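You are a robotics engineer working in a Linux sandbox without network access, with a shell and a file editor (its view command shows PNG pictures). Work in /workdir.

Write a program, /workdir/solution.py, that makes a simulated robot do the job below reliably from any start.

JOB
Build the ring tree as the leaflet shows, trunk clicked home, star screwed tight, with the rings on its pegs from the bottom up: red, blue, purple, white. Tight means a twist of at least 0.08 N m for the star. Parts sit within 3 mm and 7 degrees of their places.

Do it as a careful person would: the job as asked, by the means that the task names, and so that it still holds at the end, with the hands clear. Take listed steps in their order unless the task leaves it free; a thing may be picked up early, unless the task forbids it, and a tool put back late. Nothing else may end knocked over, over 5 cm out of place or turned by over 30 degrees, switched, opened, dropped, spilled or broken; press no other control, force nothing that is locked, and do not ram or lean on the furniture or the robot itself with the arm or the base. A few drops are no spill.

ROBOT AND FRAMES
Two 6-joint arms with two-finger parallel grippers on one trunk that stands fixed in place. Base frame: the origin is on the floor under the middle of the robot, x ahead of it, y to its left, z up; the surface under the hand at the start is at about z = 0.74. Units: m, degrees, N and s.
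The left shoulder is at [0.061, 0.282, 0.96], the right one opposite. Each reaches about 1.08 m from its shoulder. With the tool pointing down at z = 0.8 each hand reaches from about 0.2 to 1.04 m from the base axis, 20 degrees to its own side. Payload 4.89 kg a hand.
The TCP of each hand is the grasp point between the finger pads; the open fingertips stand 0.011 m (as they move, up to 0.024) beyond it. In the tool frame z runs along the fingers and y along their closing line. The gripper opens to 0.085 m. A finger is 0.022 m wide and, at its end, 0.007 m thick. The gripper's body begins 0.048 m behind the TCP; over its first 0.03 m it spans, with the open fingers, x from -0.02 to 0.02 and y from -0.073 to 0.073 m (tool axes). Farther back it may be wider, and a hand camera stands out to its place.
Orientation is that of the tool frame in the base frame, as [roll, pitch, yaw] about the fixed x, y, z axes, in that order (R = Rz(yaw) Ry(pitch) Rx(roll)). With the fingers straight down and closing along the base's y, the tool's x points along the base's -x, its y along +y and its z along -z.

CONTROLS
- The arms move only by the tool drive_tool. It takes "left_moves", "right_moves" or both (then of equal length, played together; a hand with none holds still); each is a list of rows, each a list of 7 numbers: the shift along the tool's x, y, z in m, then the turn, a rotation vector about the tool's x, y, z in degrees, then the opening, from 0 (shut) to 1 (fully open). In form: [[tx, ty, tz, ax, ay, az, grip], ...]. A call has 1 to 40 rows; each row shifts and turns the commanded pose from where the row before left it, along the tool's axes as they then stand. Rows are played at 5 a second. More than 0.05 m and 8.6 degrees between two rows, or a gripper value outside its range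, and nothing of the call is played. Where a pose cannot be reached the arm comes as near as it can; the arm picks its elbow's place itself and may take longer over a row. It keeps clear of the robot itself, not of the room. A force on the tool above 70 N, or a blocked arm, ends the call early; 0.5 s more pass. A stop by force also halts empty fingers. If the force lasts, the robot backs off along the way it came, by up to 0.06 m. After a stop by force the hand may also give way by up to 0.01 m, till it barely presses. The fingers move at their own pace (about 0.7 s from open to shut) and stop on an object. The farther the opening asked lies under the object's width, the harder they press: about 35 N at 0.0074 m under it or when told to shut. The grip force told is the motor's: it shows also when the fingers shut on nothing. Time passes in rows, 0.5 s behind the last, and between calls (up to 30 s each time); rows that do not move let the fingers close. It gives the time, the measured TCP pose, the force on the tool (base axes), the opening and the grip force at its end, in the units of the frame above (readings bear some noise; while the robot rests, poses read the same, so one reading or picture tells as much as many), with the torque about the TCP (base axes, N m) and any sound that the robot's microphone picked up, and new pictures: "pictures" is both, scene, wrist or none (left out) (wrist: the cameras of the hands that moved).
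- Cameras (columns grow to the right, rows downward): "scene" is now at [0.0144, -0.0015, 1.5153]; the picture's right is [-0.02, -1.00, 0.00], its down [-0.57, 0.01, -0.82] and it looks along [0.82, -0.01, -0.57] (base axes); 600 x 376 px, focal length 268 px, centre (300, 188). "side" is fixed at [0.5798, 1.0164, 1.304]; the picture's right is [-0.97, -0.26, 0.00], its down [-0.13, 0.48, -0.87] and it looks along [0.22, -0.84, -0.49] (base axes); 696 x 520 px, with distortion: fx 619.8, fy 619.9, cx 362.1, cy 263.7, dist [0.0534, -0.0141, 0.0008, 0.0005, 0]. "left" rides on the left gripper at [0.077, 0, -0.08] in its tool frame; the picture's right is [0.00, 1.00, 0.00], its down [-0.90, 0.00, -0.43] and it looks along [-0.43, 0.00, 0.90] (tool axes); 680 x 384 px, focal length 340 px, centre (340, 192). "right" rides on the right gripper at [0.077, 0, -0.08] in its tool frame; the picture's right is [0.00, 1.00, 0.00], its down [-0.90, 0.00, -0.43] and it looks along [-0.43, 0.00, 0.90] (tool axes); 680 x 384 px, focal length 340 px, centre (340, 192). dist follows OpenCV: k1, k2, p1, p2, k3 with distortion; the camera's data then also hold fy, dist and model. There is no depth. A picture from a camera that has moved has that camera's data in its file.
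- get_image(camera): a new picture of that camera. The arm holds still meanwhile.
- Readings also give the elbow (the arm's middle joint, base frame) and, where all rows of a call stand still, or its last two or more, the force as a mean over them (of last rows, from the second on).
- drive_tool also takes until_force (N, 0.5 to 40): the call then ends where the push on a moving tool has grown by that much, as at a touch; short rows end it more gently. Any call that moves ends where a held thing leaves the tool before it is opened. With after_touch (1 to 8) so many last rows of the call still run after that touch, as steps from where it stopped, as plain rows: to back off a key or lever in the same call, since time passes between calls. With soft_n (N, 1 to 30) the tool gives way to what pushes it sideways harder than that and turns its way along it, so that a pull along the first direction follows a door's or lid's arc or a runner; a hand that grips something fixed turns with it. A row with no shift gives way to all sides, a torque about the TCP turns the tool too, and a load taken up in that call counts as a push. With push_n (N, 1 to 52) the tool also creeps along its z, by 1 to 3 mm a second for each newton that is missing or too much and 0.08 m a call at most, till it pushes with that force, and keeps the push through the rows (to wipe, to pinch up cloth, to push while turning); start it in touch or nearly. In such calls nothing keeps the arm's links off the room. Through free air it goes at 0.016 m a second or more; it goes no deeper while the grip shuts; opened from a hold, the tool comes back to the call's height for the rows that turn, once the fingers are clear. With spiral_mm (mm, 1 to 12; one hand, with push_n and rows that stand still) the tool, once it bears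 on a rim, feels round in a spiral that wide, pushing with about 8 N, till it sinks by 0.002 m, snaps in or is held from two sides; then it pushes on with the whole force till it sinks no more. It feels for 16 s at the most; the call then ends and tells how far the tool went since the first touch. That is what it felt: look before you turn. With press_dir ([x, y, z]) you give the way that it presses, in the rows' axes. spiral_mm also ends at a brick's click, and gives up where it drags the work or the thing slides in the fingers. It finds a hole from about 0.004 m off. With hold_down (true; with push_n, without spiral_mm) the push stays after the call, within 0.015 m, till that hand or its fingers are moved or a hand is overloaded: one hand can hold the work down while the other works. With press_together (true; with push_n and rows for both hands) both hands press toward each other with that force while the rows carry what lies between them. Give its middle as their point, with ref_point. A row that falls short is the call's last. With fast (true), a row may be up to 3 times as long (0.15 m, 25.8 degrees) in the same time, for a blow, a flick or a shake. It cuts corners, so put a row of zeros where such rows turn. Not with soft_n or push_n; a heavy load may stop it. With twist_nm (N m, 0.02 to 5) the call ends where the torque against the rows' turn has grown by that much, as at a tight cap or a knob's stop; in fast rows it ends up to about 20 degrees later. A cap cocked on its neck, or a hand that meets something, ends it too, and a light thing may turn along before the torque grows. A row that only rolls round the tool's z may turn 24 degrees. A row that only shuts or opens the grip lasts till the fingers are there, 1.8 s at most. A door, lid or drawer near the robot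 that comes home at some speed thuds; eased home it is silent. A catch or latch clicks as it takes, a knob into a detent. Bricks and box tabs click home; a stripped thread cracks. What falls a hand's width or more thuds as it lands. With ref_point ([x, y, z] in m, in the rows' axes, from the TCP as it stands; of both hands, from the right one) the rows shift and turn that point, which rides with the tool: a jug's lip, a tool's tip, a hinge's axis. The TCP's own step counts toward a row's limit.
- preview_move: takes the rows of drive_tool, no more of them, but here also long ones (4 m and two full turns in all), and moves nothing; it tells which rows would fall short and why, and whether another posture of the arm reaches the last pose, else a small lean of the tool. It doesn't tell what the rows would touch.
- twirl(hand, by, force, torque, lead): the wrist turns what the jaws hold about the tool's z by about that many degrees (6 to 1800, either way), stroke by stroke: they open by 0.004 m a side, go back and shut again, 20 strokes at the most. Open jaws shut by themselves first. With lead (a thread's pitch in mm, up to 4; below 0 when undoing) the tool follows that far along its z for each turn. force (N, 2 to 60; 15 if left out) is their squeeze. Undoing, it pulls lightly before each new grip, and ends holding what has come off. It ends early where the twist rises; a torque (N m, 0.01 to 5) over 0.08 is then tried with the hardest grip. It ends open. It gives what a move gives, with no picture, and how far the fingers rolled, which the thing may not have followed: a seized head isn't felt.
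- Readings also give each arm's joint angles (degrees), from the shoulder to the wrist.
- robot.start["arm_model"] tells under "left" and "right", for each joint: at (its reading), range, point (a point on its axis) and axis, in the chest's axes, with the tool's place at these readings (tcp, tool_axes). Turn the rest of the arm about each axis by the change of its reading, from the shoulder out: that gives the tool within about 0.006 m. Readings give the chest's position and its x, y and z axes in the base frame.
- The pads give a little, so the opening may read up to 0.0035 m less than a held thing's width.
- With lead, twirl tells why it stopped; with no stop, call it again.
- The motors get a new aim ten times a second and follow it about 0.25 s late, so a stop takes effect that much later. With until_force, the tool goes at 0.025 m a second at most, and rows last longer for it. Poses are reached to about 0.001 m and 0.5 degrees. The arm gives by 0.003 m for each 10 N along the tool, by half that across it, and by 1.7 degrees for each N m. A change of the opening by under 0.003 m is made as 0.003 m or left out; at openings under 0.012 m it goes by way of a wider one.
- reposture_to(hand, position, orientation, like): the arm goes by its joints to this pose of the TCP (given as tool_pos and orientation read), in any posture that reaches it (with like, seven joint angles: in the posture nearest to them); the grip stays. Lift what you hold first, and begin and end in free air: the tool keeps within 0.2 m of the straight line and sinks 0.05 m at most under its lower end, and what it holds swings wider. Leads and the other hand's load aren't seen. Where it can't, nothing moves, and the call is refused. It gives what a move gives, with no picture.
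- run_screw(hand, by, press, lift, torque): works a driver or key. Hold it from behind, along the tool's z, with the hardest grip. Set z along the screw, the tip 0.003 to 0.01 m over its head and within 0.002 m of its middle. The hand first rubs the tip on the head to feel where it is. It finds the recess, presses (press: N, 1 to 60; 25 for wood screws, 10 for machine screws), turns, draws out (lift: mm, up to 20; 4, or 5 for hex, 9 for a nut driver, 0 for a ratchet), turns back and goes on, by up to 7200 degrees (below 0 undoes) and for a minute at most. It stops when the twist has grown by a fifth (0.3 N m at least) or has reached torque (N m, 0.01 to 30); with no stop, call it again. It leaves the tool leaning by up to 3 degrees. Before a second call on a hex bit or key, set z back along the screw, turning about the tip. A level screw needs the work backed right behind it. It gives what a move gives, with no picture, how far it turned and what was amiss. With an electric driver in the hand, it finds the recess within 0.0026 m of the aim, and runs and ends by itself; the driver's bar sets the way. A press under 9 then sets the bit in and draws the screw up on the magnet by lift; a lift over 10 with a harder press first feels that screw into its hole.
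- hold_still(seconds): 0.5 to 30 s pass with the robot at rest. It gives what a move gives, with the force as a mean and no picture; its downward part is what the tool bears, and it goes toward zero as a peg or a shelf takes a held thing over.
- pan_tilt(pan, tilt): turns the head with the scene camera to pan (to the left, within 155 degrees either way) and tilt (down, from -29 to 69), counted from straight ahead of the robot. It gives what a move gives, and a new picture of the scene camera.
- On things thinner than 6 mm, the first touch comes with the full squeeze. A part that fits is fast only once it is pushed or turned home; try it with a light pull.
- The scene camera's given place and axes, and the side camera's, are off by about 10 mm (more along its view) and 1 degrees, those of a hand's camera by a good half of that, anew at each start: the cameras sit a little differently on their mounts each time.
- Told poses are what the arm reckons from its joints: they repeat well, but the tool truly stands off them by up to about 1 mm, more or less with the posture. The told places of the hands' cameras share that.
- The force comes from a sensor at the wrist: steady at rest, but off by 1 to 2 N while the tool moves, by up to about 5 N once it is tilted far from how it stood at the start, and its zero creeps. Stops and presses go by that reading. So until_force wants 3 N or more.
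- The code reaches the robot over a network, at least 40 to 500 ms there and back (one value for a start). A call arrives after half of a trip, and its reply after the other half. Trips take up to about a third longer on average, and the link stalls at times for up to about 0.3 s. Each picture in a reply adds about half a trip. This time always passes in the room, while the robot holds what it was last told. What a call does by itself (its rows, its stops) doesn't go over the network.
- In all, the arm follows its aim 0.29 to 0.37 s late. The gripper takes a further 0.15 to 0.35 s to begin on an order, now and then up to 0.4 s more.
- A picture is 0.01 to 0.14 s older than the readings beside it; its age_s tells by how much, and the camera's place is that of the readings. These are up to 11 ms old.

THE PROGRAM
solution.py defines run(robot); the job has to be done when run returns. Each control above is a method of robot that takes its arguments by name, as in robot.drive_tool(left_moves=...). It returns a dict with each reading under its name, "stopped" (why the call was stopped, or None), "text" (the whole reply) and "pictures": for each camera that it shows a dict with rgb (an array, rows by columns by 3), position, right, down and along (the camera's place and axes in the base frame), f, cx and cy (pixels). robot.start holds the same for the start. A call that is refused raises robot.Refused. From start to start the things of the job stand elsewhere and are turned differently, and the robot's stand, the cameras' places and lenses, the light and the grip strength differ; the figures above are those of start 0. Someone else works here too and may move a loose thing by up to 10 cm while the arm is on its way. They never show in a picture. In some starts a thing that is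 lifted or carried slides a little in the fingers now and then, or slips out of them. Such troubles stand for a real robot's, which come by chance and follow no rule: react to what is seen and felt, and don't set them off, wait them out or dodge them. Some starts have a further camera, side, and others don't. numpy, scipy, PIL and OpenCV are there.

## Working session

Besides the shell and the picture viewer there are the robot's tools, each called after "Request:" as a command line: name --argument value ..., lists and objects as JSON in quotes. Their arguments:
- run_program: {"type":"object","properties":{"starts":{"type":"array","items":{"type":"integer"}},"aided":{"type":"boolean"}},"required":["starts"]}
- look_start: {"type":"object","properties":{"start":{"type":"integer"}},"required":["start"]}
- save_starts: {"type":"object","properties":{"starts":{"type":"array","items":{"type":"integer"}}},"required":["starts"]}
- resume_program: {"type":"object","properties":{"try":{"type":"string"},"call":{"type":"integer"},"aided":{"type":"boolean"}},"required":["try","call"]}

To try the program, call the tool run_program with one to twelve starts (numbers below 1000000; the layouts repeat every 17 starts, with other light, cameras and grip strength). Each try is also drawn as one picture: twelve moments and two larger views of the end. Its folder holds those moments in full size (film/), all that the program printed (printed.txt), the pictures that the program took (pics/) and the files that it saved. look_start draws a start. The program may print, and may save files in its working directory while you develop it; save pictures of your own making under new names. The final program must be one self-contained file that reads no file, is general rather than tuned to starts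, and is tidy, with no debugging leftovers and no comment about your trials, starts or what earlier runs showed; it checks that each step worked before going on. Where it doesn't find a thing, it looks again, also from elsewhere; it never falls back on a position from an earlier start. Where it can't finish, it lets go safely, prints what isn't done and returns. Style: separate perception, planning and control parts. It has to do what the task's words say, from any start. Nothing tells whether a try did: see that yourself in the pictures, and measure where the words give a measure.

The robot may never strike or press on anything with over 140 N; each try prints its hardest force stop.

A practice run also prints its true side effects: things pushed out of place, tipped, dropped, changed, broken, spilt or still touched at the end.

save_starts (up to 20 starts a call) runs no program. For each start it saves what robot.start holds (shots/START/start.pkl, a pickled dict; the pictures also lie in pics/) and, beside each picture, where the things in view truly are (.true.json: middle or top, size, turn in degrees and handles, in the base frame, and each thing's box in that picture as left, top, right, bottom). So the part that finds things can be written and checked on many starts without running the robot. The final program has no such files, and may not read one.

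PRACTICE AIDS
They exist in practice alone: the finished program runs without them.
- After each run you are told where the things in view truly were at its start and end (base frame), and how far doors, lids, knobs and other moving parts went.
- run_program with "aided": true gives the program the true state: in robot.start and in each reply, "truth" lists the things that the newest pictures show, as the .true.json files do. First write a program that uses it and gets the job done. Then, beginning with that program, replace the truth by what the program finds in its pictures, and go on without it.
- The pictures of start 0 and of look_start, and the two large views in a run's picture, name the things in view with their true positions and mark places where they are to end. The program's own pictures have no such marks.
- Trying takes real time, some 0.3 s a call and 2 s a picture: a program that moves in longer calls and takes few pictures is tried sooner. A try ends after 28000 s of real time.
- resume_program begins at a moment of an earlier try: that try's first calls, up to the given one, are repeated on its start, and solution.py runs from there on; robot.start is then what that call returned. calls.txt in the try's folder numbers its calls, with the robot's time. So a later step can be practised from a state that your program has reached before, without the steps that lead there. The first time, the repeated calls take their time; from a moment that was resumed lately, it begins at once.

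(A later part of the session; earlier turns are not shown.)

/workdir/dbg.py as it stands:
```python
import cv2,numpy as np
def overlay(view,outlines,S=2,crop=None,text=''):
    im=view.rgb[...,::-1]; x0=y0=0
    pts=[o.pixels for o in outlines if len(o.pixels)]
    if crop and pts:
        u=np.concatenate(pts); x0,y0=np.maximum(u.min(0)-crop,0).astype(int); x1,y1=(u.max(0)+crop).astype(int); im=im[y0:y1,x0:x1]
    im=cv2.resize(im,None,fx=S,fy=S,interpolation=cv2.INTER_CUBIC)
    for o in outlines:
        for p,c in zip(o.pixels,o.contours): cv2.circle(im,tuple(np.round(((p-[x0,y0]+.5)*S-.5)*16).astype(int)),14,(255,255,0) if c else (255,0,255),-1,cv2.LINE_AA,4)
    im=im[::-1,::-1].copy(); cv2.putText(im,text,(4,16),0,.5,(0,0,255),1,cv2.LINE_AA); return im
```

```bash
cd /workdir && cat src/p6_bench.py
```

```text
# ======================================================================================
# 5. Skills: looking, picking, placing, pressing and screwing
# ======================================================================================

SURVEY = {"left": [(0.66, 0.5, 30), (0.89, 0.5, 42), (0.89, 0.24, 42), (0.66, 0.24, 30)],
          "right": [(0.66, 0.02, 30), (0.89, 0.02, 42), (0.89, -0.24, 42), (0.66, -0.24, 30)]}
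TOUCH = 6.0
PRESENT = 0.33
TIGHT_TWIST, MOST_STROKES = 0.24, 20


class Moved(Trouble):
    """A part was found, but not as the plan had it."""


@dataclass
class Load:
    """A part in a hand, how it is held by now, and where it is bound."""
    hand: Hand
    part: Part
    grasp: Grasp
    seat: Seat

    @property
    def pose(self):
        return self.hand.pose @ inverse(self.grasp.pose)

    @property
    def points(self):
        return apply(inverse(self.grasp.pose), thinned(self.part.shape.skin, 0.006))

    @property
    def held(self):
        return self.grasp.width - 0.005 < self.hand.width < self.grasp.width + 0.003


class Bench:
    """The two hands, what is known of the parts, and the moves that keep that knowledge fresh."""

    def __init__(self, robot):
        self.hands = {side: Hand(robot, side) for side in SIDES}
        self.scene = Scene([], [], on_table(1.2, 0), None)
        self.load = None
        self.swings = itertools.cycle((0, 30, -30))

    def things(self, *without):
        carried = [self.load.part] if self.load else []
        return as_things(part for part in self.scene.tree + self.scene.loose if part not in (*without, *carried))

    def space(self, hand, seat=None):
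        return self.scene.space(hand.side, self.load and self.load.part, seat, self.hands[other_side(hand.side)].joints)

    # ---- getting about

    def go(self, hand, goal, space=None):
        """Takes a hand through free air to a pose."""
        start, end = joints_for(hand.side, hand.pose, 3 * LEEWAY), joints_for(hand.side, goal, LEEWAY)
        points = self.load.points if self.load and self.load.hand is hand else None
        path = end is not None and (space or self.space(hand)).route(
            hand.joints if start is None else start, end, max(hand.opening, hand.width), points)
        if not path:
            raise Trouble(f"no free way for the {hand.side} hand")
        hand.travel(path, 0.045 if points is None else 0.035)

    def park(self, hand):
        if np.abs(hand.joints - parked(hand.side)).max() > 3:
            self.go(hand, arm_at(hand.side, parked(hand.side))[0])

    def use(self, side):
        """The hand on that side, once the other is out of its way."""
        self.park(self.hands[other_side(side)])
        return self.hands[side]

    def view_of(self, side, target, reach, slants, azimuths, headroom=0.05):
        """A picture of a place, with open fingers unless they hold something; None if that hand can't get one."""
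        hand = self.use(side)
        space = self.space(hand)
        space.floor += headroom
        tools = viewpoints(space, hand.mount, target, reach, slants, azimuths, self.load and self.load.points)
        if not tools:
            return None
        if not self.load and space.gap(hand.joints, FULL_OPENING) > TIGHT:
            hand.opening = FULL_OPENING
        self.go(hand, tools[0], space)
        return self.look_at_load() if self.load else hand.look()

    def views_round(self, side, target, reach):
        """Pictures of a place from one direction after another, by that hand first."""
        for side in (side, other_side(side)):
            for swing in (0, 50, -50):
                facing = bearing(target - arm_origin(side)) + swing
                view = self.view_of(side, target, reach, [45, 35, 55, 25], [facing, facing - 15, facing + 15])
                if view:
                    yield view

    # ---- looking the table over

    def overview(self, side, swing):
        views = [self.view_of(side, (x, y, TABLE_Z), 0.37, [slant, slant + 10, slant - 10],
                              [swing, swing - 30, swing + 30] if self.scene.tree else [swing], 0.09)
                 for x, y, slant in SURVEY[side]]
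        return [view for view in views if view]

    def calibrate(self, side, views):
        """Finds the camera's place on a hand, from the views so far and from two close ones of the base."""
        hand, base = self.hands[side], self.scene.tree[0]
        facing = bearing(base.middle - arm_origin(side))
        for slants, swings in (([25, 35, 50, 60], (-30, -15)), ([55, 45], (30, 15))):
            view = self.view_of(side, base.middle, 0.24, slants, [facing + swing for swing in swings])
            views += [view] if view else []
        seen = [(view, found[0].pose) for view in views for found in [sightings(view, ["base"])] if found]
        if seen:
            hand.mount, _ = calibrate_on_base(*zip(*seen))
        for view in views:
            view.mount = hand.mount

    def first_survey(self):
        """Finds the base, the leaflet and the parts, and calibrates the hands' cameras on the way."""
        scene, views = self.scene, {side: [] for side in SIDES}
        for swing in itertools.islice(self.swings, 3):
            for side in SIDES:
                views[side] += self.overview(side, swing)
                self.hands[side].mount = calibrate_on_fingers(views[side])
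            self.take_stock(views["left"] + views["right"])
            leaflet = find_leaflet(views["left"] + views["right"], scene.loose) if scene.loose else None
            if scene.tree and leaflet is not None:
                break
        if not (scene.tree and scene.loose):
            raise Trouble("the kit isn't in sight")
        behind = max(part.skin[:, 0].max() for part in scene.tree + scene.loose) + 0.03
        scene.leaflet = on_table(behind, scene.tree[0].middle[1]) if leaflet is None else leaflet
        for side in ("right", "left"):
            self.calibrate(side, views[side])
        self.take_stock(views["left"] + views["right"])
        if len(scene.loose) < scene.wanted().total():
            self.survey()
        scene.area = ConvexHull(np.concatenate([part.skin[:, :2] for part in scene.tree + scene.loose]))

    def take_stock(self, views):
        parts = find_parts(views, KIT, self.scene.leaflet)
        self.scene.tree = [part for part in parts if part.kind == "base"]
        self.scene.loose = [part for part in parts if part.kind != "base"]
        self.scene.name_rings()

    def survey(self):
        """Looks the table over again, twice if a part is missing, and finds the tree and the loose parts anew."""
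        scene, views = self.scene, []
        for swing in itertools.islice(self.swings, 2):
            views += self.overview("left", swing) + self.overview("right", swing)
            self.move_tree(find_tree(views, scene.tree))
            scene.loose = find_parts(views, scene.wanted(), scene.leaflet, scene.tree, scene.loose)
            scene.name_rings()
            if len(scene.loose) == scene.wanted().total():
                break

    def move_tree(self, fit):
        if fit.score < 0.8 * PRESENT:
            raise Trouble("the tree isn't where it was")
        change = fit.pose @ inverse(self.scene.tree[0].pose)
        for part in self.scene.tree:
            part.pose = change @ part.pose

    def look_at_tree(self, views, host=None):
        """Corrects the tree's pose, and that of a bough within its play; tells whether the views show enough for it."""
        fit = follow_tree(views, self.scene.tree, self.things(*self.scene.tree))
        if fit.edges >= 30:
            self.move_tree(fit)
        if host and host.kind in BOUGH_LENGTHS:
            host.pose = follow_bough(views, host, self.things(host)).pose
        return fit.edges >= 30

    def view_showing(self, part, side, views):
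        """A view that bears out a part's pose: one of those given, or else a new one from near by; or None."""
        for view in itertools.chain(views, itertools.islice(self.views_round(side, part.middle, 0.22), 3)):
            if presence(view, part.kind, part.pose, self.things(part)) > PRESENT:
                return view
        return None

    # ---- picking up

    def pick(self, plan):
        hand, part, grasp = self.use(plan.side), plan.part, plan.grasp
        hand.opening = grasp.opening
        self.go(hand, plan.approach)
        self.look_before_grasp(hand.look(), part)
        above, goal = hand.pose, part.pose @ plan.twin @ grasp.pose
        try:
            if all(hand.feel(goal, TOUCH, 0.004) and distance(hand.pose, goal) > 0.002 for _ in range(2)):
                raise Trouble(f"something is in the way to the {part.name}")
            if presence(hand.look(), part.kind, part.pose, self.things(part)) < 0.6 * GOOD_SCORE:
                raise Trouble(f"the {part.name} isn't between the fingers")
            held_at = centred(inverse(part.pose @ plan.twin) @ hand.pose, grasp.pose)
            load = Load(hand, part, replace(grasp, pose=held_at), plan.seat)
            hand.grip(grasp.width - 0.01)
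            if not load.held:
                hand.grip(grasp.opening)
                raise Trouble(f"the fingers missed the {part.name}")
            self.load = load
        finally:
            hand.slide(above)

    def look_before_grasp(self, view, part):
        others, name = self.things(part), part.name
        fit = locate(view, part.kind, part.pose, 0.008, (0,), others)
        if fit.score < PRESENT:
            raise Trouble(f"the {name} isn't where it was")
        strayed = np.linalg.norm(apply(fit.pose, part.shape.skin) - part.skin, axis=1).max()
        part.pose = fit.pose
        if part.kind == "ring":
            part.colour_votes = part.colour_votes + 3 * band_votes(view, part.pose, others)
            self.scene.name_rings()
        if strayed > 0.006 or part.name != name:
            raise Moved(f"the {name} has moved")

    # ---- putting down

    def look_at_load(self):
        """Takes a picture and finds the held part in it."""
        load = self.load
        view = load.hand.look()
        if not load.held:
            raise Trouble(f"the {load.part.name} slipped out")
        fit = follow_load(view, load.part.kind, load.pose, self.things())
        if fit.good:
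            load.grasp = replace(load.grasp, pose=inverse(fit.pose) @ view.tool)
        view.carried = [(load.part.shape, load.pose)]
        return view

    def line_up(self, seat, turned):
        """Brings the held part right over its seat."""
        load, hand = self.load, self.load.hand

        def over_seat(height):
            return raised(seat.pose @ turned @ load.grasp.pose, height)

        if seat.kind == "trunk" and seat.host:
            facing = bearing(over_seat(0)[:3, 2])
            view = self.view_of(hand.side, seat.host.middle, 0.26, [45, 35, 55], [facing, facing - 25, facing + 25], 0)
            if view:
                self.look_at_tree([view])
        self.go(hand, over_seat(seat.entry + STAGING))
        views = []
        for _ in range(6):
            views.append(self.look_at_load())
            if seat.host and not self.look_at_tree(views[:1] + views[1:][-1:], seat.host) and len(views) == 1:
                self.look_past_load(over_seat(seat.entry + STAGING))
            goal = over_seat(seat.entry + HOVER)
            if self.space(hand, seat).gap_along(over_seat(0), goal, load.grasp.opening, LEEWAY, 0.001) < 0.001:
                raise Trouble(f"the {load.part.name} can't be put down the way it is held")
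            miss = distance(load.pose, goal @ inverse(load.grasp.pose))
            if miss < (0.0009 if seat.host else 0.003) and angle_between(hand.pose, goal) < (0.8 if seat.host else 2):
                return
            hand.slide(goal, 0.012)
        raise Trouble(f"the {load.part.name} won't line up")

    def look_past_load(self, staging):
        """Looks at the tree from both sides of a pose from which the held part hides it."""
        hand, views = self.load.hand, []
        for aside in (staging @ shift(y=0.055), staging @ shift(y=-0.055)):
            if self.space(hand).gap_at(aside, hand.width, self.load.points) >= ROOMY:
                self.go(hand, aside)
                views.append(self.look_at_load())
        if views:
            self.look_at_tree(views)
        self.go(hand, staging)

    def lower(self, seat, turned):
        """Lowers the held part onto its seat, giving way sideways and feeling for the way in; tells if it got there."""
        load, hand = self.load, self.load.hand
        floor, stalls = (seat.pose @ turned @ load.grasp.pose)[2, 3], 0
        yielding = {"soft_n": 2} if seat.host else {}
        push = 6 if np.linalg.norm(load.grasp.pose[:2, 3]) > 0.035 else 9
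        for _ in range(16):
            before = hand.height - floor
            if stalls == 0:
                crawl = before > seat.entry - 0.012 or before < 0.02
                depth = min(before + 0.001 if crawl else before - 0.005, 0.034 if crawl else 0.09)
                hand.feel(raised(hand.pose, -depth), TOUCH, stride=0.0012 if crawl else 0.0024, **yielding)
            else:
                hand.press(push, 2, **yielding if stalls == 1 else {"spiral_mm": 4})
            left = hand.height - floor
            if not load.held:
                raise Trouble(f"the {load.part.name} slipped out")
            stalls = 0 if before - left > 0.002 else stalls + 1
            seated = stalls > bool(seat.host) and left < 0.007 and not seat.screws
            if left < 0.0028 or seated:
                return True
            if stalls > 2 * bool(seat.host):
                break
        return False

    def lift_off(self, seat, turned):
        """Draws the held part back up, gently, till it is clear of its seat."""
        hand = self.load.hand
        clear = (seat.pose @ turned @ self.load.grasp.pose)[2, 3] + seat.entry + HOVER
        for _ in range(6):
            if hand.height < clear:
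                hand.feel(raised(hand.pose, min(0.09, clear + 0.003 - hand.height)), 10, stride=0.0024, soft_n=2)

    def release(self):
        """Opens the fingers and draws the hand back. The part counts as on the tree once it is seen on its seat."""
        load, self.load = self.load, None
        part, hand, seat = load.part, load.hand, load.seat
        part.pose = min((seat.pose @ turned for turned in seat.turns), key=lambda pose: angle_between(pose, load.pose))
        hand.grip(load.grasp.opening)
        self.back_off(hand)
        if seat.host:
            view = self.view_showing(part, hand.side, [hand.look()])
            if not view:
                raise Trouble(f"the {part.name} isn't on its seat")
            self.scene.loose.remove(part)
            self.scene.tree.append(part)
            part.pose = part.pose if seat.screws else seat.pose
            self.look_at_tree([view], part)

    def back_off(self, hand):
        way = self.space(hand).way_out(hand.pose, hand.opening, LEEWAY, least=0.0005)
        hand.slide(way[0] if way else raised(hand.pose, 0.07))

    def put(self, seat, turned):
        """Puts the held part on a seat."""
        self.load.seat = seat
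        for _ in range(2):
            self.line_up(seat, turned)
            if self.lower(seat, turned):
                if seat.screws:
                    self.screw_stroke(self.load.hand, self.load.pose[:3, 3])
                return self.release()
            self.lift_off(seat, turned)
        raise Trouble(f"the {self.load.part.name} won't go down")

    def carry_out(self, plan):
        hold = plan.side, plan.grasp
        self.scene.failures[hold] += 1
        self.pick(plan)
        self.put(plan.seat, plan.turned)
        self.scene.failures[hold] -= 1

    # ---- after trouble

    def free_hands(self):
        """Brings both hands into free air, with nothing in them."""
        load = self.load
        if load and not load.held:
            if load.seat.host and np.linalg.norm((load.pose - load.seat.pose)[:2, 3]) < 0.03:
                with suppress(Trouble):
                    self.release()
            else:
                self.load = None
                load.hand.grip(load.grasp.opening)
        for hand in self.hands.values():
            if self.space(hand).gap(hand.joints, hand.opening) < ROOMY:
                self.back_off(hand)
        if self.load:
            self.set_aside()

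    def set_aside(self):
        """Puts the held part on a free spot of the table."""
        load, scene = self.load, self.scene
        self.look_at_load()
        space = self.space(load.hand)
        for rest in (lying(load.part.kind), *upset(load.part.kind)):
            for pose in itertools.islice(scene.free_places(load.part, rest, scene.tree), 80):
                seat = Seat(load.part.kind, pose)
                placing = plan_place(space, seat, load.grasp)
                if placing:
                    return self.put(seat, placing[1])
        raise Trouble(f"there is no place to put the {load.part.name} down")

    def withdraw(self):
        """Lets go of anything held, where need be on whatever lies under it, and takes both hands clear."""
        with suppress(Trouble):
            self.free_hands()
        with suppress(Trouble):
            if self.load:
                load, self.load = self.load, None
                load.hand.feel(raised(load.hand.pose, TABLE_Z - apply(load.hand.pose, load.points)[:, 2].min()), TOUCH)
                load.hand.grip(load.grasp.opening)
                self.back_off(load.hand)
        for hand in self.hands.values():
            with suppress(Trouble):
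                self.park(hand)

    # ---- the trunk and the star

    def hover_over_trunk(self, tools, opening):
        """Takes the hand that gets there best to over one of the poses, given in the trunk's frame."""
        trunk, options = self.scene.tree[1], []
        for side, tool in itertools.product(SIDES, tools):
            joints = joints_for(side, raised(trunk.pose @ tool, 0.03), LEEWAY)
            if joints is not None and self.scene.space(side).gap(joints, opening) > TIGHT:
                options.append((strain(joints), side, tool))
        if not options:
            raise Trouble("the top of the trunk is out of reach")
        _, side, tool = min(options, key=lambda option: option[0])
        hand = self.use(side)
        hand.opening = opening
        self.go(hand, raised(trunk.pose @ tool, 0.03))
        self.look_at_tree([hand.look()])
        return hand, trunk.pose @ tool

    def click_trunk(self):
        """Presses the trunk down with shut fingers, harder and harder, till it snaps into the socket."""
        if any("snap" in hand.sounds for hand in self.hands.values()):
            return
        top = shift(z=TRUNK_LENGTH + STUD_LENGTH + fingertip(0))
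        hand, tool = self.hover_over_trunk([top @ aim(yaw, 0) for yaw in range(0, 360, 15)], 0.0)
        hand.slide(raised(tool, 0.01))
        if hand.feel(raised(tool, -0.004), 4, 0.014):
            for force in (20, 30, 40, 48, 52):
                if "snap" not in hand.sounds:
                    hand.press(force, 2)
        hand.slide(raised(tool, 0.03))
        if "snap" not in hand.sounds:
            raise Trouble("the trunk didn't click")

    @staticmethod
    def screw_stroke(hand, centre):
        """Turns the held star clockwise by up to half a turn; tells whether it has come tight."""
        idle = hand.torque[2]
        if hand.roll_to(90) < 5 or not hand.spin(centre, hand.roll_to(90), 5, push_n=4, twist_nm=0.1):
            return False
        for _ in range(20):
            hand.spin(centre, 1.5, 1)
            if hand.torque[2] - idle > TIGHT_TWIST:
                return True
        return False

    def tighten_star(self):
        """Screws the star down, half a turn at a time, till the twist shows that it is tight."""
        trunk, star = self.scene.tree[1], next(part for part in self.scene.tree if part.kind == "star")
        grasp, opening = STEPS[-1].seat(self.scene.tree).grasps[0], 0.07
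        hand, tool = self.hover_over_trunk(
            [inverse(trunk.pose) @ star.pose @ twin @ grasp.pose for twin in symmetries("star")], opening)
        centre = tool[:3, 3]
        try:
            for _ in range(MOST_STROKES):
                hand.slide(tool, 0.008)
                hand.grip(0)
                if abs(hand.width - grasp.width) > 0.003:
                    raise Trouble("the fingers missed the star")
                tight = self.screw_stroke(hand, centre)
                star.pose = make_pose(star.pose[:3, 3], (hand.pose @ inverse(grasp.pose))[:3, :3])
                if tight:
                    star.pose[:3, 3] = apply(trunk.pose, (0, 0, TRUNK_LENGTH + 0.001))
                    return
                hand.grip(opening)
                hand.pose = hand.measured_pose
                hand.spin(centre, -180, 23)
                tool = shift(*centre) @ aim(bearing(-hand.pose[:3, 0]), 0)
            raise Trouble("the star won't come tight")
        finally:
            hand.grip(opening)
            self.back_off(hand)
```

```bash
cd /workdir && cat build.sh dev_log.py picks.py lg.sh ctx.sh t9.py && ./build.sh dev_log.py && python3 -c "import solution"
```

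```text
#!/bin/bash
cd /workdir; cat src/p*.py > core.py; cat core.py "$@" > solution.py; python3 -m pyflakes solution.py 2>/dev/null; python3 -c "import ast;ast.parse(open('solution.py').read())"


# ---- development hooks
import pickle as _pk, time as _time, traceback as _tb
_LOG = open("log.txt", "w", buffering=1)
_VIEWS, _FITS, _T = [], [], [0.0]
np.set_printoptions(precision=4, suppress=True, linewidth=200)
def say(*a): print("%6.1f" % _T[0], *a, file=_LOG)
def _delta(a, b):
    return "d(mm)=%s r=%s" % (((b[:3, 3] - a[:3, 3]) * 1000).round(1), Rotation.from_matrix(b[:3, :3] @ a[:3, :3].T).as_rotvec(degrees=True).round(1))
_look = Hand.look
def _look2(self):
    before = self.pose; v = _look(self); v.number = len(_VIEWS); v.truth = _LAST[0].get('truth')
    _VIEWS.append({k: x for k, x in v.__dict__.items() if k != "rgb"}); cv2.imwrite("v%03d.png" % v.number, v.rgb[..., ::-1])
    say("   look", self.side[0], "v%d" % v.number, "call", _CALLS[0], _delta(before, v.tool), "re", (self.reading_error * 1000).round(1), "w", self.width)
    return v
Hand.look = _look2
_CALLS, _LAST = [0], [None]
_init = Hand.__init__
class _Counting:
    def __init__(s, r): s.r = r
    def __getattr__(s, n):
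        a = getattr(s.r, n)
        if n in ("drive_tool", "get_image", "hold_still", "twirl", "pan_tilt"):
            def f(**k):
                _CALLS[0] += 1
                _LAST[0] = a(**k)
                return _LAST[0]
            return f
        return a
def _init2(self, robot, side): _init(self, _Counting(robot), side)
Hand.__init__ = _init2
_play = Hand.play
def _play2(self, poses, **o):
    goal = poses[-1]; r = _play(self, poses, **o); _T[0] = self.reply["time_s"]
    extra = {k: v for k, v in self.reply.items() if not k.startswith(("left", "right", "chest", "head")) and k not in ("time_s", "text", "pictures", "stopped", "truth", "taken", "stops so far") and not k.startswith("stopped in") and v}
    if r or o or extra or len(poses) == 2:
        say("   play", self.side[0], len(poses), {k: v for k, v in o.items() if k != "press_dir"}, "stop:", r and r.replace("stopped in ", "").replace("the force on the tool changed by as much as was asked", "TOUCH").split(";")[0], "off", ((self.measured_pose - goal)[:3, 3] * 1000).round(1), "z %.4f" % (self.height - TABLE_Z), "F", self.force.round(1), "Tz %.3f" % self.torque[2], "j6 %.0f" % self.joints[5], "w", self.width, extra or "")
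    return r
Hand.play = _play2
def _wrap_fit(name, pose_of, kinds_of):
    f = globals()[name]
    def g(*a, **k):
        views = a[0] if isinstance(a[0], list) else [a[0]]
        before = pose_of(a).copy(); fit = f(*a, **k)
        if _QUIET[0] == 0:
            pieces = kinds_of(a, before)
            say("  ", name, pieces[0][0], "v", [v.number for v in views], "sc %.2f sn %.2f n %d" % (fit.score, fit.snug, fit.edges), _delta(before, fit.pose))
            _FITS.append((name, [(v.number, v.mount) for v in views], pieces, before, fit.pose, fit.score))
        return fit
    globals()[name] = g
_QUIET = [0]
_sightings = sightings
def sightings(*a, **k):
    _QUIET[0] += 1
    try: return _sightings(*a, **k)
    finally: _QUIET[0] -= 1
_wrap_fit("locate", lambda a: a[2], lambda a, b: [(a[1], np.eye(4))])
_wrap_fit("follow_load", lambda a: a[2], lambda a, b: [(a[1], np.eye(4))])
_wrap_fit("follow_tree", lambda a: a[1][0].pose, lambda a, b: [(p.kind, inverse(b) @ p.pose) for p in a[1]])
_wrap_fit("follow_bough", lambda a: a[1].pose, lambda a, b: [(a[1].kind, np.eye(4))])
_find_parts = find_parts
def find_parts(views, *a, **k):
    r = _find_parts(views, *a, **k)
    say("FOUND v", [v.number for v in views], len(r), "; ".join("%s %.3f %.3f s%.2f" % (p.kind, *p.middle[:2], p.score) + (" %s" % p.colour_votes.round(0) if p.kind == "ring" else "") for p in r))
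    return r
_pick = Bench.pick
def _pick2(self, plan):
    g = plan.grasp
    keep_state(self, "s%03d" % _CALLS[0])
    say("PICK", plan.part.name, plan.part.middle[:2].round(3), plan.side, "tilt", round(180 - lean(g.pose)), "cam", "low" if g.pose[2, 0] <= 1e-6 else "high", "at", g.pose[:3, 3].round(3), "cost %.1f" % plan.cost, "to", plan.seat.host.kind if plan.seat.host else plan.seat.pose[:2, 3].round(3), "call", _CALLS[0])
    return _pick(self, plan)
Bench.pick = _pick2
_tinit = Trouble.__init__
def _tinit2(self, *a):
    Exception.__init__(self, *a); say("TROUBLE", *a)
Trouble.__init__ = _tinit2
def _save(bench=None):
    _pk.dump((_VIEWS, _FITS), open("fits.pkl", "wb"))
def keep_state(bench, name):
    s = bench.scene
    _pk.dump(dict(tree=[(p.kind, p.pose, p.colour, p.colour_votes, p.score) for p in s.tree], loose=[(p.kind, p.pose, p.colour, p.colour_votes, p.score) for p in s.loose], leaflet=s.leaflet, area=s.area.points, mounts={k: h.mount for k, h in bench.hands.items()}, sounds={k: h.sounds for k, h in bench.hands.items()}, calls=_CALLS[0]), open(name + ".pkl", "wb"))
def load_state(bench, path):
    d, s = _pk.load(open(path, "rb")), bench.scene
    s.tree, s.loose = ([Part(k, p, sc, v, c) for k, p, c, v, sc in d[n]] for n in ("tree", "loose"))
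    s.leaflet, s.area = d["leaflet"], ConvexHull(d["area"])
    for k, h in bench.hands.items(): h.mount, h.sounds = d["mounts"][k], d["sounds"][k]
    _CALLS[0] = d["calls"]

_presence = presence
def presence(view, kind, pose, others=()):
    r = _presence(view, kind, pose, others)
    say("   presence", kind, "v%d" % view.number, "%.2f" % r, band_votes(view, pose, others).round(1) if kind == "ring" else "")
    return r
_run = run
def run(robot):
    t0 = _time.process_time()
    try:
        _run(robot)
    except Exception:
        say(_tb.format_exc()); print("CRASH")
    say("END cpu %.0f calls %d" % (_time.process_time() - t0, _CALLS[0]))
    _save()
import sys,re
for run in sys.argv[2:]:
    cur=None
    for l in open(f'runs/{run}/log.txt'):
        if 'PICK' in l:
            if cur and re.search(sys.argv[1],cur[:30]): print(cur)
            m=re.search(r'PICK (.*?) \[.*?\] (\w)\w+ tilt (\d+) cam (\w+) at \[\s*(\S+)',l); cur=f'{m[1]} {run[-2:]} t{l.split()[0][:-2]} {m[2]} {m[3]}{m[4][0]} x{m[5]}:'
        elif not cur: continue
        elif 'follow_load' in l:
            m=re.search(r'v \[(\d+)\] sc (\S+) sn (\S+).*d\(mm\)=\[(.*?)\] r=\[(.*?)\]',l)
            d=sum(float(x)**2 for x in m[4].split())**.5; r=sum(float(x)**2 for x in m[5].split())**.5
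            cur+=f' v{m[1]}={m[2]}/{m[3]}'+(f'({d:.1f}mm,{r:.0f}d)' if d>.7 or r>.7 else '')
        elif 'TOUCH' in l: cur+=' T%.0f'%float(re.search(r'off \[(.*?)\]',l)[1].split()[2])
        elif 'spiral' in l: cur+=' SPIRAL'
        elif 'TROUBLE' in l: cur+=' !'+l.split('TROUBLE')[1].strip()[-22:]
    if re.search(sys.argv[1],cur[:30]): print(cur)
#!/bin/bash
# brief log: picks, troubles, stops, notable fits
awk '/PICK|TROUBLE|STAR|Trace|Error|heard|END|SEAT/ {print; next} /TOUCH|spiral|overload|short/ {print; next} /follow_load/ { if ($0 !~ /d\(mm\)=\[ *-?0\.[0-9]? +-?0\.[0-9]? +-?0\.[0-9]? *\]/) print; next } /FOUND/ {print substr($0,1,60)}' runs/$1/log.txt | sed 's/{.until_force.: /{/; s/ (left hand)//; s/ (right hand)//; s/   */ /g; s/ Tz.*w / w /' | cut -c1-${2:-150}
#!/bin/bash
# ctx.sh RUN pattern before [after]
grep -B$3 -A${4:-0} "$2" runs/$1/log.txt | sed 's/{.until_force.: /{/; s/ (left hand)//; s/ (right hand)//; s/   */ /g; s/ Tz.*w / w /; s/stop: None //; s/\[ /[/g; s/ re \[.*\] w/ w/' | cut -c1-${5:-135}
from t5 import *
def scene(k):
    parts=[Part(a,b,colour=c) for a,b,c in pickle.load(open(f'v/layout{k}.pkl','rb'))]
    for p in parts: p.pose[2,3]=(on_table(0,0)@lying(p.kind))[2,3]
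    return Scene([p for p in parts if p.kind=='base'],[p for p in parts if p.kind!='base'],pickle.load(open(f'v/leaflet{k}.pkl','rb')),ConvexHull(np.concatenate([p.skin[:,:2] for p in parts])))
def desc(pl): return f"{pl.part.kind[:5]}:{pl.side[0]}{round(180-lean(pl.grasp.pose))}/{pl.cost:.1f}"+('' if pl.seat.host else '>%s'%pl.seat.pose[:2,3].round(2))
if __name__=='__main__':
  for k in map(int,sys.argv[1:]):
    P=scene(k); t=time.time(); line=[]; base=P.tree[0]
    site=P.site(); print(k,base.middle[:2].round(3),site is not None and site[:2,3].round(3),'t',round(time.time()-t))
    if site is None: continue
    for _ in range(5):
        pl=P.timely_move(site)
        if not pl: break
        line.append('PRE '+desc(pl)); pl.part.pose=pl.seat.pose
    if distance(site,base.pose)>.001:
        pl=P.direct(base,Seat('base',site)); line.append(desc(pl) if pl else 'NOBASE')
    base.pose=site
    line.append('t%d'%(time.time()-t))
    for step in STEPS:
        for _ in range(3):
            pl=P.plan(step)
            if not pl: line.append(f'NONE({step})'); break
            line.append(desc(pl) if pl.cost>1.4 or not pl.seat.host or pl.part.kind in ('star','trunk') else '.')
            if pl.seat.host: break
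            pl.part.pose=pl.seat.pose
        P=P.after(step,pl.part if pl else P.parts_for(step)[0])
    print('  ',round(time.time()-t),' '.join(line),flush=True)
```

```bash
cd /workdir && cat t5.py | head -40; (python3 t9.py 0 1 2 3 4 5 6 7 8 > v/t9a.txt 2>&1 &) ; python3 t9.py 9 10 11 12 13 14 15 16 > v/t9b.txt 2>&1; sleep 20; cat v/t9a.txt v/t9b.txt
```

```text
import pickle,time,sys,glob,json
from core import *
from dbg import *; from montage import montage
np.set_printoptions(precision=4,suppress=True,linewidth=160)
def load(d):
    out={'left':[],'right':[]}
    for s,dd in pickle.load(open(d+'/views.pkl','rb')):
        v=View.__new__(View); v.__dict__.update(dd); out[s].append(v)
    return out
def truth(k):
    T={}
    for f in glob.glob(f'shots/{k}/pics/*.true.json'):
        j=json.load(open(f)); j=j['things'] if isinstance(j,dict) else j
        for t in j:
            c=[v for kk,v in t.items() if kk.startswith('middle') or kk in ('position','pos','centre','center')]
            if c: T[(t['name'],tuple(np.round(c[0],3)))]=np.array(c[0])
    return T
WANT={'base':1,'trunk':1,'bead':5,'ring':8,'star':1,**{k:1 for k in BOUGH_LENGTHS}}
if __name__=='__main__':
  for d in sys.argv[1:]:
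    k=int(d.split('start')[1])%17; V=load(d); t=time.time(); note=''
    for s,vs in V.items():
        calibrate_on_fingers(vs)
        seen=[(v,f[0].pose) for v in vs for f in [sightings(v,['base'])] if f]
        if seen:
            m,fit=calibrate_on_base(*map(list,zip(*seen)))
            for v in vs: v.mount=m
        note+=f' {s}:{len(seen)}'
    views=V['left']+V['right']; t1=time.time()-t
    parts=find_parts(views,WANT); rings=[p for p in parts if p.kind=='ring']; name_colours(rings,RING_COLOURS*2)
    miss={k2:n-sum(p.kind==k2 for p in parts) for k2,n in WANT.items()}
    errs=[]
    for (n,_),m in truth(k).items():
        p=min(parts,key=lambda p:np.linalg.norm(p.middle[:2]-m[:2])); e=np.linalg.norm(p.middle[:2]-m[:2]); errs.append(e)
        if e>.006 or p.name not in n: print('  BAD',n,m,p.name,p.middle,p.colour_votes)
    print(d,note,'t %.1f %.1f'%(t1,time.time()-t),'missing',{a:b for a,b in miss.items() if b},'maxerr %.4f'%max(errs),'low',[(p.kind,round(float(p.score),2)) for p in sorted(parts,key=lambda p:p.score)[:3]],'margin',sorted(round(r.colour_votes[RING_COLOURS.index(r.colour)]/(r.colour_votes.sum()+1),2).item() for r in rings)[:3])
    pickle.dump([(p.kind,p.pose,p.colour) for p in parts],open(f'v/layout{k}.pkl','wb'))
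    montage([overlay(v,[Outline(v,alone(p.kind),p.pose) for p in parts],1.4) for v in views],2,f'v/s{k}.png')
0 [0.78  0.179] [0.78  0.179] t 5
   27 PRE star:l144/5.8>[0.72 0.07] t14 trunk:r45/0.6 . . . . . long :l0/2.5>[0.74 0.47] . . ring:l28/1.4 . . . . . . . . . . star:r61/2.8>[ 0.71 -0.07] star:l0/0.1
1 [0.765 0.246] [0.765 0.246] t 4
   13 t5 trunk:l45/0.7 . longe:l15/1.7 . . . . . . . . . . . . . . . . star:r61/2.8>[ 0.71 -0.01] star:l0/0.1
9 [0.658 0.219] [0.658 0.219] t 6
   23 t6 trunk:r45/0.7 . longe:l40/4.7 . . . . . . . . . . . . . . . . star:l99/4.6>[ 0.72 -0.12] star:r61/2.8>[ 0.71 -0.09] star:l0/0.1
Traceback (most recent call last):
  File "/workdir/t9.py", line 9, in <module>
    P=scene(k); t=time.time(); line=[]; base=P.tree[0]
  File "/workdir/t9.py", line 3, in scene
    parts=[Part(a,b,colour=c) for a,b,c in pickle.load(open(f'v/layout{k}.pkl','rb'))]
                                                       ~~~~^^^^^^^^^^^^^^^^^^^^^^^^^
FileNotFoundError: [Errno 2] No such file or directory: 'v/layout10.pkl'
```

Request:
run_program --starts '[23,25,27,28,30,33]' --aided true

```text
start 23: the program ran to its end; ended at 1458 s after 477 calls; force stops 0; side effects: none; picture: runs/020_start23/film.png
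truly, at the start (base frame, m): tree base middle [0.768, 0.21, 0.765], turned 78.0 degrees; wooden bead middle [0.837, 0.012, 0.753], turned -60.0 degrees; longest bough middle [0.699, 0.464, 0.757], turned -91.0 degrees; red ring middle [0.815, 0.067, 0.745], turned 5.0 degrees; red ring middle [0.93, 0.009, 0.745], turned -170.0 degrees; wooden bead middle [0.738, 0.075, 0.753], turned 31.0 degrees; long bough middle [0.868, 0.466, 0.757], turned -82.0 degrees; blue ring middle [0.716, -0.231, 0.745], turned -47.0 degrees; blue ring middle [0.838, -0.038, 0.745], turned -89.0 degrees; wooden bead middle [0.554, 0.132, 0.753], turned 81.0 degrees; medium bough middle [0.591, 0.445, 0.757], turned -139.0 degrees; purple ring middle [0.923, -0.056, 0.745], turned 128.0 degrees; purple ring middle [0.775, 0.011, 0.745], turned 2.0 degrees; wooden bead middle [0.693, -0.074, 0.753], turned -28.0 degrees; short bough middle [0.974, 0.421, 0.757], turned 124.0 degrees; white ring middle [0.673, 0.065, 0.745], turned 169.0 degrees
truly, at the end (base frame, m): tree base middle [0.768, 0.21, 0.765], turned 78.0 degrees; wooden bead middle [0.837, 0.012, 0.753], turned -60.0 degrees; longest bough middle [0.755, 0.428, 0.751], turned -95.0 degrees; red ring middle [0.815, 0.067, 0.745], turned 5.0 degrees; red ring middle [0.93, 0.009, 0.745], turned -170.0 degrees; wooden bead middle [0.768, 0.21, 0.803], turned 32.0 degrees; long bough middle [0.868, 0.466, 0.757], turned -82.0 degrees; blue ring middle [0.716, -0.231, 0.745], turned -47.0 degrees; blue ring middle [0.838, -0.038, 0.745], turned -89.0 degrees; wooden bead middle [0.554, 0.132, 0.753], turned 81.0 degrees; medium bough middle [0.591, 0.445, 0.757], turned -139.0 degrees; purple ring middle [0.923, -0.056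, 0.745], turned 128.0 degrees; purple ring middle [0.775, 0.011, 0.745], turned 2.0 degrees; wooden bead middle [0.693, -0.074, 0.753], turned -28.0 degrees; short bough middle [0.974, 0.421, 0.757], turned 124.0 degrees; white ring middle [0.673, 0.065, 0.745], turned 169.0 degrees
Stopped because no longest bough was found within reach. Not done: longest bough on the trunk; red ring on the longest bough; red ring on the longest bough; bead on the trunk; long bough on the trunk; blue ring on the long bough; blue ring on the long bough; bead on the trunk; medium bough on the trunk; purple ring on the medium bough; purple ring on the medium bough; bead on the trunk; short bough on the trunk; white ring on the short bough; white ring on the short bough; bead on the trunk; top bough on the trunk; star on the trunk

start 25: the program ran to its end; ended at 1308 s after 493 calls; force stops 0; side effects: none; picture: runs/020_start25/film.png
truly, at the start (base frame, m): tree base middle [0.868, 0.207, 0.765], turned -174.0 degrees; wooden bead middle [0.607, 0.32, 0.753], turned 107.0 degrees; longest bough middle [0.72, 0.486, 0.757], turned 94.0 degrees; red ring middle [0.593, 0.238, 0.745], turned 59.0 degrees; red ring middle [0.909, -0.081, 0.745], turned 125.0 degrees; wooden bead middle [0.778, 0.027, 0.753], turned 26.0 degrees; long bough middle [0.897, 0.46, 0.757], turned 100.0 degrees; blue ring middle [0.674, 0.015, 0.745], turned 70.0 degrees; blue ring middle [0.587, -0.016, 0.745], turned -112.0 degrees; wooden bead middle [0.678, -0.037, 0.753], turned -134.0 degrees; medium bough middle [0.636, 0.543, 0.757], turned -87.0 degrees; purple ring middle [0.865, 0.048, 0.745], turned 177.0 degrees; purple ring middle [0.722, 0.078, 0.745],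 turned 63.0 degrees; wooden bead middle [0.774, -0.085, 0.753], turned 107.0 degrees; short bough middle [0.82, 0.402, 0.757], turned 80.0 degrees; white ring middle [0.721, 0.128, 0.745], turned -150.0 degrees
truly, at the end (base frame, m): tree base middle [0.82, 0.205, 0.765], turned -174.0 degrees; wooden bead middle [0.819, 0.205, 0.879], turned 101.0 degrees; longest bough middle [0.82, 0.204, 0.833], turned -85.0 degrees; red ring middle [0.811, 0.302, 0.833], turned 48.0 degrees; red ring middle [0.828, 0.106, 0.833], turned 130.0 degrees; wooden bead middle [0.819, 0.205, 0.803], turned 36.0 degrees; long bough middle [0.82, 0.204, 0.871], turned 6.0 degrees; blue ring middle [0.742, 0.196, 0.871], turned 107.0 degrees; blue ring middle [0.896, 0.213, 0.871], turned -115.0 degrees; wooden bead middle [0.819, 0.205, 0.917], turned -125.0 degrees; medium bough middle [0.82, 0.205, 0.909], turned 96.0 degrees; purple ring middle [0.813, 0.264, 0.909], turned 93.0 degrees; purple ring middle [0.826, 0.148, 0.909], turned 35.0 degrees; wooden bead middle [0.819, 0.204, 0.955], turned 126.0 degrees; short bough middle [0.82, 0.205, 0.947], turned -174.0 degrees; white ring middle [0.856, 0.209, 0.947], turned -160.0 degrees
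The ring tree is built, its trunk clicked home and its star tight.

start 27: the program ran to its end; ended at 866 s after 276 calls; force stops 0; side effects: none; picture: runs/020_start27/film.png
truly, at the start (base frame, m): tree base middle [0.742, 0.158, 0.765], turned -83.0 degrees; wooden bead middle [0.94, 0.108, 0.753], turned 19.0 degrees; longest bough middle [0.714, 0.447, 0.757], turned -68.0 degrees; red ring middle [0.652, -0.02, 0.745], turned -34.0 degrees; red ring middle [0.856, 0.037, 0.745], turned -50.0 degrees; wooden bead middle [0.574, -0.044, 0.753], turned 7.0 degrees; long bough middle [0.833, 0.358, 0.757], turned 92.0 degrees; blue ring middle [0.987, -0.092, 0.745], turned -81.0 degrees; blue ring middle [0.615, 0.159, 0.745], turned 177.0 degrees; wooden bead middle [0.926, -0.184, 0.753], turned -147.0 degrees; medium bough middle [0.602, 0.398, 0.757], turned 76.0 degrees; purple ring middle [0.669, 0.031, 0.745], turned 46.0 degrees; purple ring middle [0.824, -0.113, 0.745], turned -53.0 degrees; wooden bead middle [0.761, -0.129, 0.753], turned 166.0 degrees; short bough middle [0.967, 0.503, 0.757], turned 171.0 degrees; white ring middle [0.92, 0.042, 0.745], turned -126.0 degrees
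truly, at the end (base frame, m): tree base middle [0.742, 0.159, 0.765], turned -83.0 degrees; wooden bead middle [0.741, 0.159, 0.841], turned 81.0 degrees; longest bough middle [0.742, 0.159, 0.833], turned -83.0 degrees; red ring middle [0.755, 0.063, 0.833], turned -41.0 degrees; red ring middle [0.732, 0.257, 0.833], turned -43.0 degrees; wooden bead middle [0.741, 0.159, 0.879], turned 36.0 degrees; long bough middle [0.742, 0.159, 0.871], turned -175.0 degrees; blue ring middle [0.82, 0.165, 0.871], turned 7.0 degrees; blue ring middle [0.663, 0.151, 0.871], turned 170.0 degrees; wooden bead middle [0.926, -0.184, 0.753], turned -147.0 degrees; medium bough middle [0.742, 0.165, 0.99], turned -84.0 degrees; purple ring middle [0.669, 0.031, 0.745], turned 46.0 degrees; purple ring middle [0.824, -0.113, 0.745], turned -53.0 degrees; wooden bead middle [0.761, -0.129, 0.753], turned 166.0 degrees; short bough middle [0.967, 0.503, 0.757], turned 171.0 degrees; white ring middle [0.92, 0.042, 0.745], turned -126.0 degrees
Stopped because there is no place to put the medium bough down. Not done: medium bough on the trunk; purple ring on the medium bough; purple ring on the medium bough; bead on the trunk; short bough on the trunk; white ring on the short bough; white ring on the short bough; bead on the trunk; top bough on the trunk; star on the trunk

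start 28: the program ran to its end; ended at 1218 s after 463 calls; force stops 0; side effects: none; picture: runs/020_start28/film.png
truly, at the start (base frame, m): tree base middle [0.769, 0.014, 0.765], turned 160.0 degrees; wooden bead middle [0.623, 0.17, 0.753], turned 54.0 degrees; longest bough middle [0.807, 0.328, 0.757], turned -93.0 degrees; red ring middle [0.952, 0.136, 0.745], turned 155.0 degrees; red ring middle [0.877, -0.12, 0.745], turned 42.0 degrees; wooden bead middle [0.757, -0.215, 0.753], turned 65.0 degrees; long bough middle [0.91, 0.327, 0.757], turned 100.0 degrees; blue ring middle [0.696, -0.126, 0.745], turned 42.0 degrees; blue ring middle [0.914, -0.212, 0.745], turned -96.0 degrees; wooden bead middle [0.589, 0.068, 0.753], turned -71.0 degrees; medium bough middle [0.612, 0.314, 0.757], turned -89.0 degrees; purple ring middle [0.925, 0.038, 0.745], turned 83.0 degrees; purple ring middle [0.834, -0.297, 0.745], turned -4.0 degrees; wooden bead middle [0.643, 0.014, 0.753], turned -11.0 degrees; short bough middle [0.909, 0.187, 0.757], turned 5.0 degrees; white ring middle [0.735, 0.178, 0.745], turned -121.0 degrees
truly, at the end (base frame, m): tree base middle [0.769, 0.014, 0.765], turned 160.0 degrees; wooden bead middle [0.77, 0.014, 0.879], turned 47.0 degrees; longest bough middle [0.769, 0.014, 0.833], turned 70.0 degrees; red ring middle [0.737, -0.078, 0.833], turned -180.0 degrees; red ring middle [0.804, 0.107, 0.833], turned 57.0 degrees; wooden bead middle [0.769, 0.014, 0.917], turned 71.0 degrees; long bough middle [0.769, 0.013, 0.871], turned 160.0 degrees; blue ring middle [0.697, 0.04, 0.871], turned 53.0 degrees; blue ring middle [0.843, -0.013, 0.871], turned -79.0 degrees; wooden bead middle [0.77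, 0.014, 0.841], turned -65.0 degrees; medium bough middle [0.77, 0.013, 0.909], turned -110.0 degrees; purple ring middle [0.75, -0.04, 0.909], turned 144.0 degrees; purple ring middle [0.79, 0.068, 0.909], turned 55.0 degrees; wooden bead middle [0.769, 0.014, 0.803], turned -20.0 degrees; short bough middle [0.77, 0.014, 0.947], turned -20.0 degrees; white ring middle [0.806, 0.0, 0.947], turned -111.0 degrees
The ring tree is built, its trunk clicked home and its star tight.

start 30: the program ran to its end; ended at 1334 s after 514 calls; force stops 0; side effects: none; picture: runs/020_start30/film.png
truly, at the start (base frame, m): tree base middle [0.8, 0.28, 0.765], turned 5.0 degrees; wooden bead middle [0.954, 0.106, 0.753], turned -68.0 degrees; longest bough middle [0.758, 0.579, 0.757], turned -89.0 degrees; red ring middle [0.763, 0.401, 0.745], turned -130.0 degrees; red ring middle [0.633, 0.086, 0.745], turned 164.0 degrees; wooden bead middle [0.692, -0.062, 0.753], turned -41.0 degrees; long bough middle [0.911, 0.506, 0.757], turned -12.0 degrees; blue ring middle [0.672, -0.175, 0.745], turned 28.0 degrees; blue ring middle [0.869, 0.067, 0.745], turned 23.0 degrees; wooden bead middle [0.579, -0.065, 0.753], turned 114.0 degrees; medium bough middle [0.648, 0.53, 0.757], turned -93.0 degrees; purple ring middle [0.973, 0.196, 0.745], turned 35.0 degrees; purple ring middle [0.724, -0.129, 0.745], turned -33.0 degrees; wooden bead middle [0.915, 0.228, 0.753], turned 59.0 degrees; short bough middle [0.955, 0.339, 0.757], turned -51.0 degrees; white ring middle [0.631, 0.254, 0.745], turned -81.0 degrees
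truly, at the end (base frame, m): tree base middle [0.803, 0.282, 0.765], turned 0.0 degrees; wooden bead middle [0.803, 0.282, 0.841], turned -47.0 degrees; longest bough middle [0.803, 0.282, 0.833], turned 90.0 degrees; red ring middle [0.805, 0.38, 0.833], turned -135.0 degrees; red ring middle [0.804, 0.184, 0.833], turned 165.0 degrees; wooden bead middle [0.803, 0.282, 0.917], turned -1.0 degrees; long bough middle [0.803, 0.282, 0.871], turned 1.0 degrees; blue ring middle [0.881, 0.283, 0.871], turned 29.0 degrees; blue ring middle [0.725, 0.281, 0.871], turned -18.0 degrees; wooden bead middle [0.804, 0.282, 0.955], turned 151.0 degrees; medium bough middle [0.803, 0.282, 0.909], turned 91.0 degrees; purple ring middle [0.805, 0.225, 0.909], turned -23.0 degrees; purple ring middle [0.802, 0.339, 0.909], turned -61.0 degrees; wooden bead middle [0.803, 0.282, 0.803], turned 46.0 degrees; short bough middle [0.803, 0.282, 0.947], turned 0.0 degrees; white ring middle [0.84, 0.282, 0.947], turned -83.0 degrees
The ring tree is built, its trunk clicked home and its star tight.

start 33: the program ran to its end; ended at 1383 s after 573 calls; force stops 0; side effects: none; picture: runs/020_start33/film.png
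truly, at the start (base frame, m): tree base middle [0.847, 0.301, 0.765], turned -92.0 degrees; wooden bead middle [0.97, 0.324, 0.753], turned 69.0 degrees; longest bough middle [0.763, 0.554, 0.757], turned -77.0 degrees; red ring middle [0.675, 0.151, 0.745], turned -115.0 degrees; red ring middle [0.952, 0.183, 0.745], turned 62.0 degrees; wooden bead middle [0.731, 0.183, 0.753], turned -135.0 degrees; long bough middle [0.966, 0.542, 0.757], turned -112.0 degrees; blue ring middle [0.848, 0.03, 0.745], turned -102.0 degrees; blue ring middle [0.883, 0.08, 0.745], turned 106.0 degrees; wooden bead middle [0.633, -0.023, 0.753], turned -4.0 degrees; medium bough middle [0.654, 0.6, 0.757], turned -75.0 degrees; purple ring middle [0.994, 0.256, 0.745], turned 82.0 degrees; purple ring middle [0.637, 0.062, 0.745], turned -7.0 degrees; wooden bead middle [0.889, 0.192, 0.753], turned -24.0 degrees; short bough middle [0.85, 0.631, 0.757], turned -79.0 degrees; white ring middle [0.625, 0.197, 0.745], turned -23.0 degrees
truly, at the end (base frame, m): tree base middle [0.847, 0.301, 0.765], turned -92.0 degrees; wooden bead middle [0.847, 0.302, 0.879], turned 144.0 degrees; longest bough middle [0.847, 0.301, 0.833], turned 87.0 degrees; red ring middle [0.842, 0.204, 0.833], turned -118.0 degrees; red ring middle [0.854, 0.4, 0.833], turned 59.0 degrees; wooden bead middle [0.847, 0.301, 0.841], turned -127.0 degrees; long bough middle [0.848, 0.301, 0.871], turned 176.0 degrees; blue ring middle [0.925, 0.296, 0.871], turned -63.0 degrees; blue ring middle [0.77, 0.307, 0.871], turned 118.0 degrees; wooden bead middle [0.847, 0.301, 0.917], turned 25.0 degrees; medium bough middle [0.847, 0.301, 0.909], turned 87.0 degrees; purple ring middle [0.844, 0.244,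 0.909], turned 141.0 degrees; purple ring middle [0.85, 0.358, 0.909], turned 64.0 degrees; wooden bead middle [0.847, 0.301, 0.803], turned -22.0 degrees; short bough middle [0.848, 0.301, 0.947], turned 177.0 degrees; white ring middle [0.811, 0.303, 0.947], turned -10.0 degrees
Stopped because the fingers missed the star. Not done: star on the trunk
```

```bash
cd /workdir; python3 picks.py "." 020_start23 | cut -c1-330; echo; python3 picks.py "medium|bead" 020_start27 | cut -c1-400; echo; python3 picks.py "star" 020_start33 | cut -c1-400
```

```text
trunk 23 t65 l 45l x-0.02: v14=0.56/0.61 v15=0.60/0.72 v16=0.68/0.68 T3 T5
bead 23 t142 r 40l x-0.008: v21=0.58/0.53 v22=0.57/0.48 T84 T89 T68
longest bough 23 t206 l 28l x-0.031: !s now the measured one !was found within reach !was found within reach !was found within reach !was found within reach !was found within reach !was found within reach !was found within reach !was found within reach !was found within reach !was found within reach !was found within reach !was 

bead 27 t180 l 40l x-0.008: v22=0.72/0.57 v23=0.75/0.62 T6 T89
bead 27 t394 l 40l x-0.008: v44=0.77/0.56 v45=0.77/0.62 v46=0.76/0.62 T6 T90 SPIRAL
bead 27 t688 l 40l x-0.008: v78=0.74/0.60(1.9mm,0d) v79=0.83/0.58 T6 T90 SPIRAL
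medium bough 27 t756 l 0l x-0.04: v83=0.92/0.68(4.9mm,3d) v84=0.91/0.66 T56 T56 SPIRAL v85=0.64/0.53(18.5mm,21d) !own the way it is held v86=0.63/0.54 ! the medium bough down v87=0.63/0.55 ! the medium bough down v88=0.63/0.56 ! the medium bough down v89=0.62/0.56 ! the medium bough down v90=0.63/0.56 ! the medium bough down v91=0.63/0.55 ! the medium bough down v92=0.63/0.55 ! the medium bough do

star 33 t892 l 99h x-0.: v118=0.43/0.47 v119=0.48/0.41
star 33 t921 l 61h x-0.: v122=0.25/0.24 v123=0.26/0.22
star 33 t948 l 0l x0.: !s now the measured one
star 33 t991 l 99l x-0.: v136=0.77/0.55(1.7mm,1d) v137=0.74/0.51
star 33 t1038 l 61h x-0.: v140=0.27/0.29 v141=0.26/0.27
star 33 t1070 l 0l x0.: !s now the measured one
star 33 t1112 l 0l x0.: !tar isn't where it was
star 33 t1154 r 99l x-0.: !tar isn't where it was
star 33 t1201 l 0l x0.: !ingers missed the star
star 33 t1253 l 0l x0.: !ingers missed the star
star 33 t1304 l 0l x0.: !ingers missed the star
star 33 t1353 l 0l x0.: !ingers missed the star !ingers missed the star
```

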